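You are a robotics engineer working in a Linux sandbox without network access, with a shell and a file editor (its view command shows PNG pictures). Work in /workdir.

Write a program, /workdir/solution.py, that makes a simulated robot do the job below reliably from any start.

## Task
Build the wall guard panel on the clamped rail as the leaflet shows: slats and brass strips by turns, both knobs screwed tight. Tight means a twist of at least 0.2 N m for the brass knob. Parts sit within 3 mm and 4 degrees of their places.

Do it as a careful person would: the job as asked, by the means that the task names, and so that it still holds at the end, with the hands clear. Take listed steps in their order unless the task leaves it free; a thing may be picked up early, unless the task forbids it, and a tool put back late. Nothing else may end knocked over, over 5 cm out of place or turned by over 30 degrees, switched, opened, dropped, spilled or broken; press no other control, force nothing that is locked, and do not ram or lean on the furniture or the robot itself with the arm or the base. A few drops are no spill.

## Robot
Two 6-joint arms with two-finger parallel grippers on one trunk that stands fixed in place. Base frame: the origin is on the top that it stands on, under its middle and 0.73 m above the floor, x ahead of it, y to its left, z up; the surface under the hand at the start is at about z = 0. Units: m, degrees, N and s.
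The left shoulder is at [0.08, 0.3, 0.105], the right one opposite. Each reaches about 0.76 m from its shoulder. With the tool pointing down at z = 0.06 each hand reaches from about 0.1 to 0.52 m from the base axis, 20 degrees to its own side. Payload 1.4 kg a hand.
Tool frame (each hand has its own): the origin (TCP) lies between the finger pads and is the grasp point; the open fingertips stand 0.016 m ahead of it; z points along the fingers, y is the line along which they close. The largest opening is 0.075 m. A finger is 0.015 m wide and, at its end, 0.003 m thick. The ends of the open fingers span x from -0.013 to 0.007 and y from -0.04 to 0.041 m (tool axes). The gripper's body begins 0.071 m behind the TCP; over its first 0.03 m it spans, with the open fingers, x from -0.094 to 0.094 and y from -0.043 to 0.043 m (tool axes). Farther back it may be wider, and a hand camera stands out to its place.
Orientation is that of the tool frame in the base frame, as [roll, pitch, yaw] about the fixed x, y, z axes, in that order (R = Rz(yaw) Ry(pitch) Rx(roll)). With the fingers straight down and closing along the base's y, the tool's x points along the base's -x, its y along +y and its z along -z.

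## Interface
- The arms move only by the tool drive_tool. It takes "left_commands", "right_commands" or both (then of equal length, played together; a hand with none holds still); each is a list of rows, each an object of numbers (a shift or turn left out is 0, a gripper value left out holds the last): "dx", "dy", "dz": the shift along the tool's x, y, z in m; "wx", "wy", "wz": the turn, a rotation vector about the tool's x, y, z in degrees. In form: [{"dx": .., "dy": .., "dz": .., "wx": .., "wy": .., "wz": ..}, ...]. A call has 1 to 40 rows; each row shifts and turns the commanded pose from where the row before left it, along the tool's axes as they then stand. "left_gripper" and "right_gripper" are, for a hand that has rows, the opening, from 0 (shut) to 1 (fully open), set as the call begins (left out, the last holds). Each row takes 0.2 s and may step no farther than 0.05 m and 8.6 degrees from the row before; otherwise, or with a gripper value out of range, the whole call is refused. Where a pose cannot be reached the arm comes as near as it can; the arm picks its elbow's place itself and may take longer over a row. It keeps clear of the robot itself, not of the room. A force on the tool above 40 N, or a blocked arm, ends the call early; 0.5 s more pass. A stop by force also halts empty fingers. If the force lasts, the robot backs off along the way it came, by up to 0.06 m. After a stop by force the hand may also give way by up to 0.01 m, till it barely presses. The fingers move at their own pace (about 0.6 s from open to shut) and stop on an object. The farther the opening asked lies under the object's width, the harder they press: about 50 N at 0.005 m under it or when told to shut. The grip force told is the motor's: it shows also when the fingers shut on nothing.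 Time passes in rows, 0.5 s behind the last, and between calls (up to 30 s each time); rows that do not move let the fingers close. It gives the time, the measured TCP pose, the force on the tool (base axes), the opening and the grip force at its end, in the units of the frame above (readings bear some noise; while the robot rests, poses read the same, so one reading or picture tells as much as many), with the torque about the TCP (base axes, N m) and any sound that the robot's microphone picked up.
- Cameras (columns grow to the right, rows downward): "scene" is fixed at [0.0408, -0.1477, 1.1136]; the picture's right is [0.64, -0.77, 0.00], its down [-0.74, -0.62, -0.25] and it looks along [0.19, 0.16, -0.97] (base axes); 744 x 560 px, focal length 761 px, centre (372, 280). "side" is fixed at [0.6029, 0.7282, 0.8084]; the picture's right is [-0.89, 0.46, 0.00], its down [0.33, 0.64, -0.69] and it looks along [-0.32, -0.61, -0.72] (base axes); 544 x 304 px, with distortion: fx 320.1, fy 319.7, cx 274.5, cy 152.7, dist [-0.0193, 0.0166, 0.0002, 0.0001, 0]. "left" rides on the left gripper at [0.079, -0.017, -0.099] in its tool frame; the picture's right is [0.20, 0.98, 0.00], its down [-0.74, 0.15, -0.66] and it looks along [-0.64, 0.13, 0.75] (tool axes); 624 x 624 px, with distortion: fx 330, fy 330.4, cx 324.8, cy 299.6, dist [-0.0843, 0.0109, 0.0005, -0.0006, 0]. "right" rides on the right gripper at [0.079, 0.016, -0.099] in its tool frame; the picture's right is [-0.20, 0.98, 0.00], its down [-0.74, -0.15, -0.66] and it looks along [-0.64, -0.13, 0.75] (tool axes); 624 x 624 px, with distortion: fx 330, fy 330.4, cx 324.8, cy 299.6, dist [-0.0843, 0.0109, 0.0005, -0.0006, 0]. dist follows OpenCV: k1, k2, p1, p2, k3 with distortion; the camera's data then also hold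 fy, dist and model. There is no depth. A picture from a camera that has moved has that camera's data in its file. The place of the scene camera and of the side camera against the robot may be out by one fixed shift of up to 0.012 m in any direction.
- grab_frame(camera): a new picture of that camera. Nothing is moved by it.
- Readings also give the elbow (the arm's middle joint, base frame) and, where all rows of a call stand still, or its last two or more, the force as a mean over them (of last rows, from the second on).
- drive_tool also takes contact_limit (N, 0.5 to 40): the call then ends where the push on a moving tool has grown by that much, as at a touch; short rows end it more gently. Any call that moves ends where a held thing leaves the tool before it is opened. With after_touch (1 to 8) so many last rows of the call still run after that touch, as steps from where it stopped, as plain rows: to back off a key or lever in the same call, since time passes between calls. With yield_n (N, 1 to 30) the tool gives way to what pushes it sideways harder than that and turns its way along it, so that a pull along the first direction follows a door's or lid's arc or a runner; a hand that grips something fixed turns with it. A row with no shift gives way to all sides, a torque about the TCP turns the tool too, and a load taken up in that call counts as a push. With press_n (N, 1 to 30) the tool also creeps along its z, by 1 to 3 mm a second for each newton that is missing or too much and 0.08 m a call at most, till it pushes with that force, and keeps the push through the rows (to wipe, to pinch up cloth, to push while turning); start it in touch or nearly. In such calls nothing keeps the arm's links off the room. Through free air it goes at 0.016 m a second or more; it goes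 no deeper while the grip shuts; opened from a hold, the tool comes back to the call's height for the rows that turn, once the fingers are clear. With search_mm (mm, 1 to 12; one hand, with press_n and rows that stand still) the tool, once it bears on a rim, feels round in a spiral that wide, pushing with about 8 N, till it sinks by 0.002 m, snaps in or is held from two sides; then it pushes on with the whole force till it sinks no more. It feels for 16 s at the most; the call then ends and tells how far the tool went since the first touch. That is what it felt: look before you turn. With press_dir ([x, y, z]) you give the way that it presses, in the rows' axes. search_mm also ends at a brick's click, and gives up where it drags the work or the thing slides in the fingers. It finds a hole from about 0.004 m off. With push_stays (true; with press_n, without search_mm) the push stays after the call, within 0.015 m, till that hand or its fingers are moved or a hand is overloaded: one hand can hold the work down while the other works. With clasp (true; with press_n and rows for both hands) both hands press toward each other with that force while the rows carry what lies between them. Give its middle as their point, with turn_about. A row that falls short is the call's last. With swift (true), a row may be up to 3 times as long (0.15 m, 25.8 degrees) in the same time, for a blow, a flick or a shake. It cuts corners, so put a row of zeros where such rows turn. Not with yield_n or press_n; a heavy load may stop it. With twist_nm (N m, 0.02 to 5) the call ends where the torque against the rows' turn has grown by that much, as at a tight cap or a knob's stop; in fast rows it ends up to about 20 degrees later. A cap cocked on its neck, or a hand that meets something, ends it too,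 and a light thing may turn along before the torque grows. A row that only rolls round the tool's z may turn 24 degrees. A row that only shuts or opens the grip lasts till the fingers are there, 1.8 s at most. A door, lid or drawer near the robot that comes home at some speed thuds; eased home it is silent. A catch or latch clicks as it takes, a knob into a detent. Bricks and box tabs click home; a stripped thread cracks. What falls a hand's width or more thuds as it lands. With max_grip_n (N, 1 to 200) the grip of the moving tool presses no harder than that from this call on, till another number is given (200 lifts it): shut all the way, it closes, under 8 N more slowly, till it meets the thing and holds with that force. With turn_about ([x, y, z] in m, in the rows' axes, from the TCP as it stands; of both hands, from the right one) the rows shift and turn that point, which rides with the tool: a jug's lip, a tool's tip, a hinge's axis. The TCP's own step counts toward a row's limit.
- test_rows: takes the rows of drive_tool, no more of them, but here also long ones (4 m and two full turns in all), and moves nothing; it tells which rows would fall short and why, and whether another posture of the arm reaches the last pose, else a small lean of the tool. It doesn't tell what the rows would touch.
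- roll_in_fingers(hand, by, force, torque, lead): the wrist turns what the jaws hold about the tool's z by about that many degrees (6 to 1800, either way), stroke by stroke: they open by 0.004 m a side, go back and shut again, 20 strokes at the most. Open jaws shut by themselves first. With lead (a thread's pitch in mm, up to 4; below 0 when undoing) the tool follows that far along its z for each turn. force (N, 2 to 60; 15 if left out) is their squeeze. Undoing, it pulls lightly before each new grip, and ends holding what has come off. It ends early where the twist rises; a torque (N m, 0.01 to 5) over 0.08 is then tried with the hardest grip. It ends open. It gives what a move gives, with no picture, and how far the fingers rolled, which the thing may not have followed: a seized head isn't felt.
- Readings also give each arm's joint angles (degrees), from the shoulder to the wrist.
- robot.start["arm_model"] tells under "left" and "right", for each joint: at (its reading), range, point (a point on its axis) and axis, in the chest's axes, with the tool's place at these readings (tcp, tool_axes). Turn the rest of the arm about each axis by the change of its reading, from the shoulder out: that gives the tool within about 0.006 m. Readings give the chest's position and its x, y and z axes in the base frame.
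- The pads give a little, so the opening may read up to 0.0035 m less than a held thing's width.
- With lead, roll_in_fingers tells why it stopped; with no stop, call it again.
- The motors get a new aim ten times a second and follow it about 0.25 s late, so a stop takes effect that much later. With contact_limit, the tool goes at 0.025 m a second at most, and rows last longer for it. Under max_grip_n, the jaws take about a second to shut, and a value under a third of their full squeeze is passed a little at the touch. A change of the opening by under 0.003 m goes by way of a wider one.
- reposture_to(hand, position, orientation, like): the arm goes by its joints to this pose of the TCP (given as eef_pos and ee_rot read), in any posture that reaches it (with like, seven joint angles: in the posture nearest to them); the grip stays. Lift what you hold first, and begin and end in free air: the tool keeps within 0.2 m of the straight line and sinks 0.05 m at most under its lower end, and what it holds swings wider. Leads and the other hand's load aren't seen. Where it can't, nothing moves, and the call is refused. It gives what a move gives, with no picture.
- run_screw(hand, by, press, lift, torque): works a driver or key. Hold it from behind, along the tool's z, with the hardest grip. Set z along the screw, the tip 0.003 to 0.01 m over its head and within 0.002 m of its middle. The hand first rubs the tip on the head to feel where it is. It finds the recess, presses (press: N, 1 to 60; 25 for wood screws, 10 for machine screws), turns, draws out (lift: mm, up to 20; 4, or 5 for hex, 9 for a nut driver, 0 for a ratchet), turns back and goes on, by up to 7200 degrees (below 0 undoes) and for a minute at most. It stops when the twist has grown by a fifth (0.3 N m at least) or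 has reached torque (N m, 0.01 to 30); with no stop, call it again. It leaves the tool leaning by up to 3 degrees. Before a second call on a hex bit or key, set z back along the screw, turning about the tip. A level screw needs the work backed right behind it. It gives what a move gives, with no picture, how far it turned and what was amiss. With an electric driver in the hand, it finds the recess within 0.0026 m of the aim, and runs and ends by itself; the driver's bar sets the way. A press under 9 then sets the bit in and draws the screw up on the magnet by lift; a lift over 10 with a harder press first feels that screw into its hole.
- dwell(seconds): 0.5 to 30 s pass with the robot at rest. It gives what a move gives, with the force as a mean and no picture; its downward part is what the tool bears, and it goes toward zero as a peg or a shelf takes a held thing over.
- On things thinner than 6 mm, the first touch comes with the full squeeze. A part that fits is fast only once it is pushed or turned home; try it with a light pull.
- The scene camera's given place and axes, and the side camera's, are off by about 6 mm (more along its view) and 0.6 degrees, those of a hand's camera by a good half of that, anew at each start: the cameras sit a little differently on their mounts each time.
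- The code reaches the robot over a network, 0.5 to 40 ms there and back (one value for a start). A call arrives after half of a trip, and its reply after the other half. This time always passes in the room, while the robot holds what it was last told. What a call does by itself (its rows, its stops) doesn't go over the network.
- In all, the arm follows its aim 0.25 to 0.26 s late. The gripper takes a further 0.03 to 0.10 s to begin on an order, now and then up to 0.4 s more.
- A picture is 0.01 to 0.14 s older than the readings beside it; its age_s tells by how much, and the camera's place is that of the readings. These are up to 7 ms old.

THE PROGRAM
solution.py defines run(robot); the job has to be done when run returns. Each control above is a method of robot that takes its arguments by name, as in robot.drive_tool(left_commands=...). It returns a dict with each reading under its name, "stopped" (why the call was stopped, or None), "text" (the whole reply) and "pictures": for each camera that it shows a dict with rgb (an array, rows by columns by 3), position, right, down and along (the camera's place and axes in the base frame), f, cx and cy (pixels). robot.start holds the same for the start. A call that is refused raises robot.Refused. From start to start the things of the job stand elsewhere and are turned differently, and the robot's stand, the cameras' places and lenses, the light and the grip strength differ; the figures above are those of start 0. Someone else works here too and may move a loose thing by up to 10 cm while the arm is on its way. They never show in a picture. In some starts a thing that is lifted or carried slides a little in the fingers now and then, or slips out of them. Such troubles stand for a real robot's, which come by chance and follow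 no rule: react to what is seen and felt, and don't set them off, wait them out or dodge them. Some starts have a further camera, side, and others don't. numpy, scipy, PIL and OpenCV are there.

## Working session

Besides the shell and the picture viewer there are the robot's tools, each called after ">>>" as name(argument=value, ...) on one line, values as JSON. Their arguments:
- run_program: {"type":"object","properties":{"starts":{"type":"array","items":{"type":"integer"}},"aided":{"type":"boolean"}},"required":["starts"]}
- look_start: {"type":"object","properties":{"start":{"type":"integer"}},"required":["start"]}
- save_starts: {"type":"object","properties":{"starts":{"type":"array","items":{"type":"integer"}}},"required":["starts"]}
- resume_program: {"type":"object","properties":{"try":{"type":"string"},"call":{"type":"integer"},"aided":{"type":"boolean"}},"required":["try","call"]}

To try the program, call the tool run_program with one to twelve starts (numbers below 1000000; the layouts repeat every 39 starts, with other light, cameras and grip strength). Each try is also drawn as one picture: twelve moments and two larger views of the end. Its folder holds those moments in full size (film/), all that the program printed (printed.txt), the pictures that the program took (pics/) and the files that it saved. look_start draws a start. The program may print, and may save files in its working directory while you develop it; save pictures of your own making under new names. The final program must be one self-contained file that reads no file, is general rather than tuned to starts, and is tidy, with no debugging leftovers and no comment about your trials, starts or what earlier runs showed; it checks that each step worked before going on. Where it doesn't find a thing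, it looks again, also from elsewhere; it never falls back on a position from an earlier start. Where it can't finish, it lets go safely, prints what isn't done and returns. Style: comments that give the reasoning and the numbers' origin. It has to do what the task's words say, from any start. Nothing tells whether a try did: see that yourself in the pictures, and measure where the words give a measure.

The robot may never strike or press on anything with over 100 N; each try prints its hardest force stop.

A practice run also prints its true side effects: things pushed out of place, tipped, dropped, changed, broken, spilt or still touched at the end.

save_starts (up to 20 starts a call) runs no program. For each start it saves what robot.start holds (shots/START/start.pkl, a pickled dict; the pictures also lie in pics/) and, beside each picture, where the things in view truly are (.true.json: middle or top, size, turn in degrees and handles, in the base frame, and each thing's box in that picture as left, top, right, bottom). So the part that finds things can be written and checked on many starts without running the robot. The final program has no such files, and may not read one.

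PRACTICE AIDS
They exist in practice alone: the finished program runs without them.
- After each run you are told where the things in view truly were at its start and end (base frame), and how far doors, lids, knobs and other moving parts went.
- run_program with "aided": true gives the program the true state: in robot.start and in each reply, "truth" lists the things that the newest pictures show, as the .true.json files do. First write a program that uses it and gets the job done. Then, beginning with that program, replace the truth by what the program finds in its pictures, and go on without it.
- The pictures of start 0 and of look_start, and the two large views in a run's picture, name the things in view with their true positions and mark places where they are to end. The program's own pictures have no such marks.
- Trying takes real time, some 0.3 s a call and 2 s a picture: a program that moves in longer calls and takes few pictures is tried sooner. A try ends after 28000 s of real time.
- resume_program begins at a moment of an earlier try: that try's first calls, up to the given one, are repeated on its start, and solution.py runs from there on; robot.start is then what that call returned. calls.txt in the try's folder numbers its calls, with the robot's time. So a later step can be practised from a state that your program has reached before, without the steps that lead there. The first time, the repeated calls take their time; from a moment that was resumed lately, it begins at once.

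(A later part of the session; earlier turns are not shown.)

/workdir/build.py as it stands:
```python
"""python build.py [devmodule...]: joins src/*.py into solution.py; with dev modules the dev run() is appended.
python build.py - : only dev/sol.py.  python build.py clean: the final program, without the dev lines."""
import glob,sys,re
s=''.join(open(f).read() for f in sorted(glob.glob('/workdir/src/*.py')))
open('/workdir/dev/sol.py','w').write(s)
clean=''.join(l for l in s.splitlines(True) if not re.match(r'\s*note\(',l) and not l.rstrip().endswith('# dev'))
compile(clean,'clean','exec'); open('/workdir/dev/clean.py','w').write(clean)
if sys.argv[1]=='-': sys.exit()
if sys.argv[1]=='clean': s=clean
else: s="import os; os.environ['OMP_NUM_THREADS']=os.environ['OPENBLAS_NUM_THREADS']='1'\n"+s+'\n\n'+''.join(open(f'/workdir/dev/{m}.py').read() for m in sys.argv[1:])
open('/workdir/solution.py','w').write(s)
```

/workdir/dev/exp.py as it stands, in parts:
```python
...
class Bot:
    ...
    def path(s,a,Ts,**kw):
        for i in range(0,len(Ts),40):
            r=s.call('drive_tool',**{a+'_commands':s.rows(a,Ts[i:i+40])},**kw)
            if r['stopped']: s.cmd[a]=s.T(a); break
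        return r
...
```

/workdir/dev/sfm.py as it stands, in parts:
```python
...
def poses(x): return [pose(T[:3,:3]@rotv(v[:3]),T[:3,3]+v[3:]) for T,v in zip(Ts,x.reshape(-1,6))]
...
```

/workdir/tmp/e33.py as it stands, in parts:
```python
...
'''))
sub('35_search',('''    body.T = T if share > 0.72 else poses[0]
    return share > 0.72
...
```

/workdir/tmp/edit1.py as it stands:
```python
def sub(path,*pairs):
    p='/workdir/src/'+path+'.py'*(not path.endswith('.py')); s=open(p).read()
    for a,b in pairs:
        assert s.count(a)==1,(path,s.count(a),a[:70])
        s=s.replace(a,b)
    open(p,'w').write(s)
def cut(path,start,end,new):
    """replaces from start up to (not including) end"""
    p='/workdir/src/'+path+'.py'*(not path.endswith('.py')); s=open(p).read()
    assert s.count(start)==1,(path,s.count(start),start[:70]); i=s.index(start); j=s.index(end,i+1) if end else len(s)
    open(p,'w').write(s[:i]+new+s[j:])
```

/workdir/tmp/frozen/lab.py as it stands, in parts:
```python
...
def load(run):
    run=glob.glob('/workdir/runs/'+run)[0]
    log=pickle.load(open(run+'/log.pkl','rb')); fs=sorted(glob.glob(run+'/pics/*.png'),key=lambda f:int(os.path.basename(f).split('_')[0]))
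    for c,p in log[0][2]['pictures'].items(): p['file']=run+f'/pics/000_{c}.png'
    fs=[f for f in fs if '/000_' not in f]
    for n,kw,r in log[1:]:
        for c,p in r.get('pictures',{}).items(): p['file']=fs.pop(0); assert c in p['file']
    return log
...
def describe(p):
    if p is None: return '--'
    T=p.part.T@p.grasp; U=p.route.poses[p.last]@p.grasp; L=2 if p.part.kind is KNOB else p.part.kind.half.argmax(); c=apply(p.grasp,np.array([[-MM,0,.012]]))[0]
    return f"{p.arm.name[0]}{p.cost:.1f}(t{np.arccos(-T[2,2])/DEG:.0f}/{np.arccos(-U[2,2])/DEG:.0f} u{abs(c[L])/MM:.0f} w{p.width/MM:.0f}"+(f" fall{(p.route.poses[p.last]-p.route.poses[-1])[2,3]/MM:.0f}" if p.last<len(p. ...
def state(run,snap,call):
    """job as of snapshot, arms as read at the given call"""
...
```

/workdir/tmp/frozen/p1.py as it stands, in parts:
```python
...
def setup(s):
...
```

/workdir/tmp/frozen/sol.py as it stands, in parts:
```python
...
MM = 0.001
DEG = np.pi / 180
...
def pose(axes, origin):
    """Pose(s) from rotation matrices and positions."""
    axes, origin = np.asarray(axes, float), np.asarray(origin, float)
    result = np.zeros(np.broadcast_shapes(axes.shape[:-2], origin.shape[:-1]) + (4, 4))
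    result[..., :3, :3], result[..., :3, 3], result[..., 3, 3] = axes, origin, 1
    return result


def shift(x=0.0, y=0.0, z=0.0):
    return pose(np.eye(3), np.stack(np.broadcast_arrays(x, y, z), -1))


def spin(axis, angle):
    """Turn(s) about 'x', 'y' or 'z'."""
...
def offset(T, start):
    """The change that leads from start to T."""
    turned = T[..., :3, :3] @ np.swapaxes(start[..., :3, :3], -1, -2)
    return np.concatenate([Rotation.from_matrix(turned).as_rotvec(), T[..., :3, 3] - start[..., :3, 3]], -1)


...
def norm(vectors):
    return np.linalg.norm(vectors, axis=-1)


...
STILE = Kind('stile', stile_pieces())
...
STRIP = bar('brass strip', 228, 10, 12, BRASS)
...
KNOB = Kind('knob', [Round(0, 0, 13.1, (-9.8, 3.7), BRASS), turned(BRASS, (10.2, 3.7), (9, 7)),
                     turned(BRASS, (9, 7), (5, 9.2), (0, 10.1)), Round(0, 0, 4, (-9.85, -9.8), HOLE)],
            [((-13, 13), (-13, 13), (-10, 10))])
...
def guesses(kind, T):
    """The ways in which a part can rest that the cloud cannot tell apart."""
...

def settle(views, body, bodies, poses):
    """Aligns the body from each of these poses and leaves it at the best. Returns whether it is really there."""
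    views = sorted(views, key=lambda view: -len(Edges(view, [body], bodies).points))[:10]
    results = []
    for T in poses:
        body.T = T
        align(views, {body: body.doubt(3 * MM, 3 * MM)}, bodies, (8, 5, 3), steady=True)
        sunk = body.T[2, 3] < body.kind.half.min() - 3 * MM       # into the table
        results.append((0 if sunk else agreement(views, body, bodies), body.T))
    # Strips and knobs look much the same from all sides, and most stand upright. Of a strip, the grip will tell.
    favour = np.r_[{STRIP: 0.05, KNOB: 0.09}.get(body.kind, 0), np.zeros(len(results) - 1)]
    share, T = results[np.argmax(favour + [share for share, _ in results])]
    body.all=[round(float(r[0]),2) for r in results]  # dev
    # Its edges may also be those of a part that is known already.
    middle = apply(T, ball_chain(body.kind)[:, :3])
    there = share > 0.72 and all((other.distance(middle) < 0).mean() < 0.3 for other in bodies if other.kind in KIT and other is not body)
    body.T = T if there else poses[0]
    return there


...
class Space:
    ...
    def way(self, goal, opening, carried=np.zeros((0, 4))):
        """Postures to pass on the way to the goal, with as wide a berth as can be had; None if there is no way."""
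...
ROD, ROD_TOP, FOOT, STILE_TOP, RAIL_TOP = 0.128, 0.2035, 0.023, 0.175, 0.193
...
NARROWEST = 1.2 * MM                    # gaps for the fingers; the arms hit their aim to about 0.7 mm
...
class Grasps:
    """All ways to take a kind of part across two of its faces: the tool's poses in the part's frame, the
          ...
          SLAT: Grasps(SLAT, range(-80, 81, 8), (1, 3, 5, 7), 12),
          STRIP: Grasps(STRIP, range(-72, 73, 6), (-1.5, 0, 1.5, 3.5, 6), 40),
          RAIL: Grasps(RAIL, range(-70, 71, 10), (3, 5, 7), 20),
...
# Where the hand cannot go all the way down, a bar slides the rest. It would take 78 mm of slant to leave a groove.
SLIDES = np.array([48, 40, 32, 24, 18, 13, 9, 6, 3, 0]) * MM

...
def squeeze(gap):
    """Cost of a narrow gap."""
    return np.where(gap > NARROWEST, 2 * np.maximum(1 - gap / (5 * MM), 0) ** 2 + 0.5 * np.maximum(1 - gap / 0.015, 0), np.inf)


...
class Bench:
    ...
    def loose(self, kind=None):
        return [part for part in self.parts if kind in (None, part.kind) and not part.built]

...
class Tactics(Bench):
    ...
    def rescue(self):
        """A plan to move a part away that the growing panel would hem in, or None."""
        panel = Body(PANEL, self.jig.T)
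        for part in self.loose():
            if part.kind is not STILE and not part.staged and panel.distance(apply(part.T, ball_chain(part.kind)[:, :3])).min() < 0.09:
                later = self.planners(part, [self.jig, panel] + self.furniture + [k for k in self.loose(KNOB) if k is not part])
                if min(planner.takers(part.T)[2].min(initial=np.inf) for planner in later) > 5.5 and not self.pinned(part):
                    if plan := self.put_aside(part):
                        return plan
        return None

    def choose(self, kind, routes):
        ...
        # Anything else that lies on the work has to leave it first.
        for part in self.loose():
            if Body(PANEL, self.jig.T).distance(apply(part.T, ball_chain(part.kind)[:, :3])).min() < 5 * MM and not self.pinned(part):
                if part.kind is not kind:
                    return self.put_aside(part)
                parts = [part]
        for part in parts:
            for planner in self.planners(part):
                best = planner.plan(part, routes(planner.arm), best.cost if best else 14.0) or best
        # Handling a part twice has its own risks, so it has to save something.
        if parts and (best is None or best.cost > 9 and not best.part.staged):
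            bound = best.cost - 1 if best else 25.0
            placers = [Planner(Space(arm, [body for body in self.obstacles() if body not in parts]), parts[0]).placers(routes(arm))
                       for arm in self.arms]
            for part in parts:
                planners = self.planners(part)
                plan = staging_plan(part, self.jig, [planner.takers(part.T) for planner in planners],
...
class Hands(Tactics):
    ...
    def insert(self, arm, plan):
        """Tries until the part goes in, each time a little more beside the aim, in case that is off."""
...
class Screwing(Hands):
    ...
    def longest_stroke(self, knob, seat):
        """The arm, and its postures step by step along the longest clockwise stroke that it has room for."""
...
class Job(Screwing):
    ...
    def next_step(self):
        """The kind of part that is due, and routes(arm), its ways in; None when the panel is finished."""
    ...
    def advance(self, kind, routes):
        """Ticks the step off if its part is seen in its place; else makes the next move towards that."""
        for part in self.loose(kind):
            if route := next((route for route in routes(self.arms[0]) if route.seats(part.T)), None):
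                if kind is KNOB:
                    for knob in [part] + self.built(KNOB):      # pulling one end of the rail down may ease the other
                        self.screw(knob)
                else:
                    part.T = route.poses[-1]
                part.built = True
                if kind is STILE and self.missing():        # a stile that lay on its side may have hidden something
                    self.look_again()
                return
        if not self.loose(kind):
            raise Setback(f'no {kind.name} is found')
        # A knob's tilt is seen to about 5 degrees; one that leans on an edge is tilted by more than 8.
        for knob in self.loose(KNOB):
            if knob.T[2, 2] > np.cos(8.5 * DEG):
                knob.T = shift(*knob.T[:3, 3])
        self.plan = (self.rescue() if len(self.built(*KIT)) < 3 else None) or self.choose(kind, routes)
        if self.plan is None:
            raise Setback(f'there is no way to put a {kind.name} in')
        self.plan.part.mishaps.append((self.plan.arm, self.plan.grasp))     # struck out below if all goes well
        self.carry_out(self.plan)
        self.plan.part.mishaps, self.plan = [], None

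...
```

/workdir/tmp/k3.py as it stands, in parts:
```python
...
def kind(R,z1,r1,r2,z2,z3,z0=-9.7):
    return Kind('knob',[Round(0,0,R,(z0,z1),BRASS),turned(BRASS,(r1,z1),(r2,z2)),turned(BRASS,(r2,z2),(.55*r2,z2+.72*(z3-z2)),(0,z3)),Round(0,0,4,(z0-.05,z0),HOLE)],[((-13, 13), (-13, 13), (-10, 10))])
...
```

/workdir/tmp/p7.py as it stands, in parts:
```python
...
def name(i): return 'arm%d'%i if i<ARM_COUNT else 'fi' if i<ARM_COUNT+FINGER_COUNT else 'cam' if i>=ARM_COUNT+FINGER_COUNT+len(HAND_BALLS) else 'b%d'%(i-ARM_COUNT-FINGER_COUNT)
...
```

View /workdir/tmp/a.png

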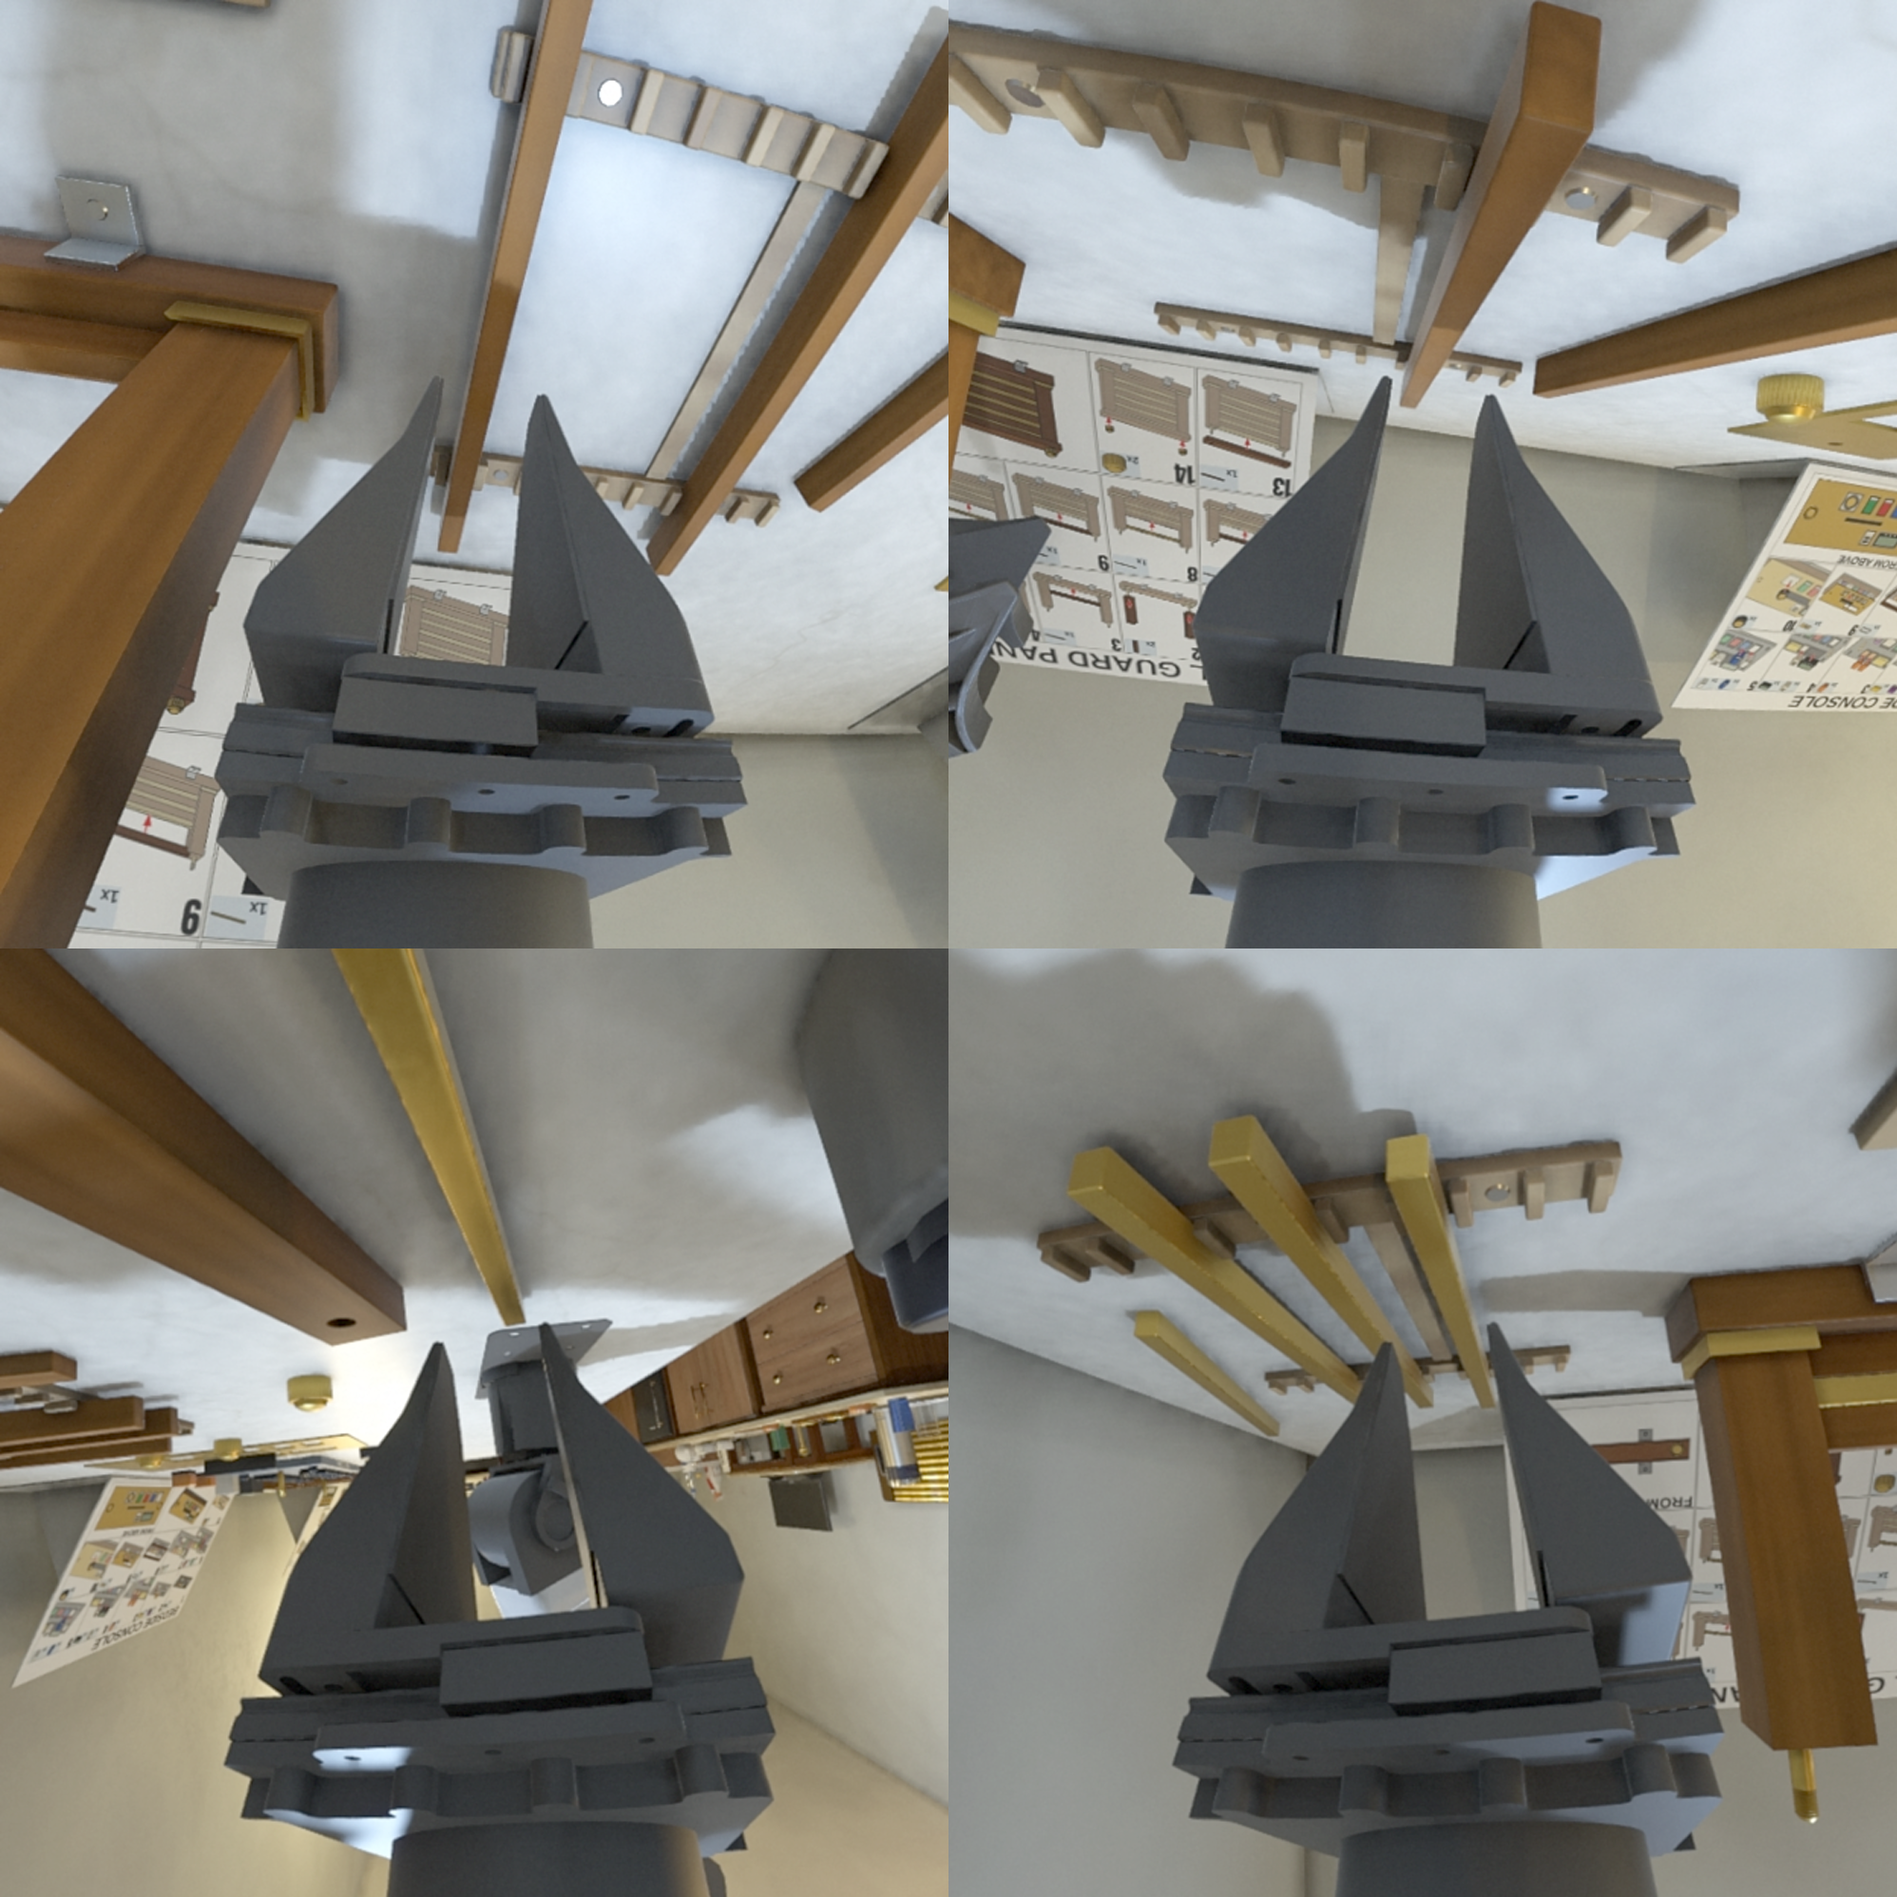

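```bash
cd /workdir; python - <<'E'
import sys; sys.path.insert(0,'/workdir/tmp')
from edit1 import *
sub('35_search',('''def settle(views''','''def level_out(part):
    """A knob's tilt and a bar's roll are seen only to about 5 degrees, while a part that leans on something is
    tilted by more than 8. Any other rests flat."""
    if part.kind is KNOB:
        if part.T[2, 2] > np.cos(8.5 * DEG):
            part.T = shift(*part.T[:3, 3])
    elif part.kind is not STILE:
        flat = guesses(part.kind, part.T)[0] @ spin('x', np.arange(4) * 90 * DEG)
        part.T = next((T for T in flat if norm(offset(T, part.T)[:3]) < 8.5 * DEG), part.T)


def settle(views'''))
cut('70_job',"        # A knob's tilt is seen","        self.plan = (self.rescue()",'''        for part in self.loose():
            level_out(part)
''')
sub('55_plan',('Grasps(STRIP, range(-72, 73, 6), (','Grasps(STRIP, np.r_[-72:-42:3, -42:43:6, 45:73:3], ('),
('[48, 40, 32, 24, 18, 13, 9, 6, 3, 0]','[72, 64, 56, 48, 40, 32, 24, 18, 13, 9, 6, 3, 0]'),
('''    """Cost of a narrow gap."""
    return np.where(gap > NARROWEST, 2 * np.maximum(1 - gap / (5 * MM), 0) ** 2 + 0.5 * np.maximum(1 - gap / 0.015, 0), np.inf)
''','''    """Cost of a narrow gap. One below the narrowest is a last resort: the soft wrist may then have to give way."""
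    def under(width):
        return np.maximum(1 - gap / width, 0)

    return np.where(gap > 0, 0.5 * under(0.015) + 2 * under(5 * MM) ** 2 + 5 * under(NARROWEST), np.inf)
'''))
sub('65_choose',('best.cost if best else 14.0','best.cost if best else 20.0'))
E
python build.py -; cat > tmp/p2.py <<'E'
# feasibility of the whole job with recorded calibrations on other layouts
import sys; sys.path.insert(0,'/workdir/tmp')
from p1 import *
CAL=[]
for d in sorted(glob.glob('/workdir/runs/02[5-9]*')):
    S=pickle.load(open(f"{d}/snap{min(int(f.split('snap')[-1][:-4]) for f in glob.glob(d+'/snap*.pkl'))}.pkl",'rb')); CAL.append((d.split('/')[-1],S))
def whole(J):
    t0=time.process_time(); o=[]
    def carry_out(p):
        o.append(describe(p) if p.route.builds else '{%s %s}'%(p.part.kind.name,describe(p)))
        p.part.T=p.route.poses[-1]; p.part.staged=True
    J.carry_out=carry_out; J.look_again=lambda:None
    def screw(k):
        a,q=J.longest_stroke(k,shift(z=RAIL_TOP-k.T[2,3])@pose(J.jig.T[:3,:3],k.T[:3,3])); o.append(f'<{a.name[0]}{4*len(q)-4}>')
    J.screw=screw
    for _ in range(45):
        step=J.next_step()
        if not step: break
        try: J.advance(*step)
        except Setback as e: o.append(f'!!{e}'); break
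    short=lambda t:t if t[0] in '{!<' or float(t[1:].split('(')[0])>7.5 or 'fall' in t and int(t.split('fall')[1][:-1])>24 else t.split('(')[0]
    return ' '.join(map(short,o))+f' t{time.process_time()-t0:.0f}'
if __name__=='__main__':
  for a in sys.argv[1:]:
    if '_' in a: J=state(a,min(int(f.split('snap')[-1][:-4]) for f in glob.glob(f'/workdir/runs/{a}/snap*.pkl')),0)[0]
    else:
        s,c=map(int,a.split(':')); J=setup(s); name,S=CAL[c%len(CAL)]; a+=' '+name[9:]
        for arm in J.arms: arm.camera.errors=S['cams'][arm.name][0]
    print(a,J.jig.T[:2,3].round(2),whole(J),flush=True)
E
mkdir -p tmp/old; mv tmp/begin*.pkl tmp/old/; (python tmp/p2.py 026_start129 025_start85 025_start80 026_start125 & python tmp/p2.py 27:7 21:7 31:2 25:3; wait); python - <<'E'
import sys; sys.path.insert(0,'/workdir/tmp')
from p2 import *
for n,S in CAL: print(n,*[(S['cams'][a][0][:6]/DEG).round(1) for a in('left','right')])
E
```

```text
026_start129 [ 0.43 -0.01] l1.1 {stile l1.9(t45/45 u3 w28)} l1.0 l4.6 r7.5 l4.7 r7.5 l4.8 r5.9 l2.6 r5.4 l3.0 r5.4 l3.8 l2.6 <l124> r3.0 <r112> <l124> t48
025_start85 [ 0.42 -0.01] {stile r2.0(t32/45 u3 w36)} l1.0 r1.0 l4.4 r7.0 l4.6 r7.0 l4.6 r5.8 l2.6 r4.9 l3.0 r6.0 l3.2 l2.4 <l124> r2.9 <r116> <l124> t49
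025_start80 [ 0.43 -0.01] l1.0 {stile l1.9(t50/50 u8 w36)} r1.0 l4.7 r5.8 l4.8 r7.8(t40/40 u59 w10) l4.9 r5.8 l2.7 r5.3 l3.5 r4.7 l3.9 l3.0 <l124> r4.4 <r124> <l124> t45
27:7 129 [0.42 0.04] l1.0 r1.2 l2.9 {brass strip r9.3(t0/0 u0 w10)} l6.8 l2.9 r8.9(t40/40 u48 w10 fall40) l3.7 r5.8 l3.5 r5.1 l4.2 {brass strip r6.5(t0/0 u0 w10)} l3.9 l3.9 l2.6 <l116> r3.1 <r120> <l116> t171
026_start125 [ 0.43 -0.02] {knob l6.6(t20/20 u1 w26)} r1.3 l2.0 {slat l7.4(t5/5 u72 w18)} l4.1 r7.1 l4.2 r7.2 l4.7 r5.8 l2.6 r4.9 l3.3 r5.9 r3.8 l2.9 <l124> r3.1 <r124> <l124> t126
21:7 129 [0.42 0.04] l1.0 l1.2 l2.9 {brass strip r9.3(t0/0 u0 w10)} l6.8 l3.5 r8.9(t40/40 u48 w10 fall40) l3.7 r5.8 l2.6 r4.1 l2.2 r4.5 l3.9 r2.9 <r120> !!no knob is found t167
31:2 85 [0.42 0.04] l1.0 r1.9 l3.6 r6.7 l3.7 r8.2(t45/45 u62 w10) l3.7 r5.8 l2.6 l4.7 l3.5 {brass strip r6.9(t0/0 u6 w10)} l3.9 r4.1 r2.3 <r120> l3.1 <l116> <r120> t63
25:3 95 [0.42 0.04] {stile r1.9(t25/25 u4 w36)} r1.0 r1.6 l3.6 l6.8 l3.7 r8.9(t40/40 u48 w10 fall40) l5.5(t40/40 u47 w10 fall32) r5.8 l3.6 r4.6 l3.2 r4.5 l3.2 r2.6 <r120> l2.6 <l116> <r120> t63
025_start80 [-0.1  0.  -0.2  1.3 -1.8  0.7] [-0.1 -0.  -0.7 -0.8 -1.5  0.7]
025_start84 [-0.   0.5  0.  -1.2  1.1 -1.1] [ 0.1  0.1  0.2  1.4  1.6 -0.6]
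025_start85 [-0.1  0.1 -0.1  1.8 -0.5  2.9] [-0.1 -0.  -0.2 10.6 -2.3 -1.6]
025_start95 [-0.1  0.5 -0.2 -0.5 -1.5 -0.3] [ 0.1  0.6 -0.3 -2.2  1.1  0.5]
026_start125 [ 0.2  0.3  0.6  2.1  0.6 -0.3] [-0.1 -0.1 -0.7  0.9 -1.2 -1. ]
026_start127 [-0.2  0.3  0.3  1.1 -1.8  3. ] [ 0.   0.3 -0.  -1.6 -0.8  0.4]
026_start128 [ 0.1  0.4 -0.3 -3.3  1.7 -2. ] [-0.   0.6  0.5 -2.2  0.4 -4.6]
026_start129 [ 0.1 -0.   0.3  1.9  1.1  3. ] [-0.   0.  -0.  -2.3 -0.8 -3.8]
```

```bash
cd /workdir; ls; wc -l src/*.py; cat dev/x2.py; cat build.py
```

```text
build.py
dev
pics
runs
shots
solution.py
src
src_019
src_020
src_022
src_024
src_025
src_026
start0
tmp
   114 src/10_base.py
   191 src/20_shapes.py
   288 src/30_vision.py
   207 src/35_search.py
   332 src/40_arm.py
   125 src/50_space.py
   309 src/55_plan.py
   276 src/60_bench.py
    73 src/65_choose.py
   467 src/70_job.py
  2382 total
class Enough(Exception): pass
class Dev(Job):
    setbacks=0; limit=3; mode='full'
    def on_setback(s,t):
        if not isinstance(t,Setback): import traceback; print(traceback.format_exc())
        print('   at',s.robot.n); s.robot.save(); s.setbacks+=1
        if s.setbacks>s.limit: raise Enough
    def next_step(s):
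        s.robot.save(); step=Job.next_step(s)
        if step and s.mode=='bars' and step[0] is KNOB: return None
        if step and s.mode=='short' and step[0] is SLAT:
            if not s.built(RAIL): return RAIL,lambda arm:rail_routes(s.jig,arm.side)
            if not s.built(KNOB): return KNOB,lambda arm:knob_routes(s.jig,1)+knob_routes(s.jig,-1)
            return None
        return step
def run(robot):
    global JOB
    import sys,resource
    sys.stdout=_Tee()
    robot=Recorder(robot); start=int(os.getcwd().split('start')[-1].split('_')[0])
    try:
        if robot.now>0: job=restore(robot,RESUME)
        else:
            JOB=job=Dev(robot); job.begin(); snapshot(job)
        job.mode=MODES.get(start,MODE); job.limit=LIMIT
        job.work(); job.finish()
    except Enough: pass
    finally: robot.save(); print('END',robot.n,robot.now,robot.npic,round(_tm.process_time()),resource.getrusage(0).ru_maxrss//1000,'MB'); sys.stdout=sys.stdout.out
MODES={}; MODE="full"; LIMIT=20
RESUME='/workdir/runs/018_start19/snap130.pkl'
"""python build.py [devmodule...]: joins src/*.py into solution.py; with dev modules the dev run() is appended.
python build.py - : only dev/sol.py.  python build.py clean: the final program, without the dev lines."""
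import glob,sys,re
s=''.join(open(f).read() for f in sorted(glob.glob('/workdir/src/*.py')))
open('/workdir/dev/sol.py','w').write(s)
clean=''.join(l for l in s.splitlines(True) if not re.match(r'\s*note\(',l) and not l.rstrip().endswith('# dev'))
compile(clean,'clean','exec'); open('/workdir/dev/clean.py','w').write(clean)
if sys.argv[1]=='-': sys.exit()
if sys.argv[1]=='clean': s=clean
else: s="import os; os.environ['OMP_NUM_THREADS']=os.environ['OPENBLAS_NUM_THREADS']='1'\n"+s+'\n\n'+''.join(open(f'/workdir/dev/{m}.py').read() for m in sys.argv[1:])
open('/workdir/solution.py','w').write(s)
```

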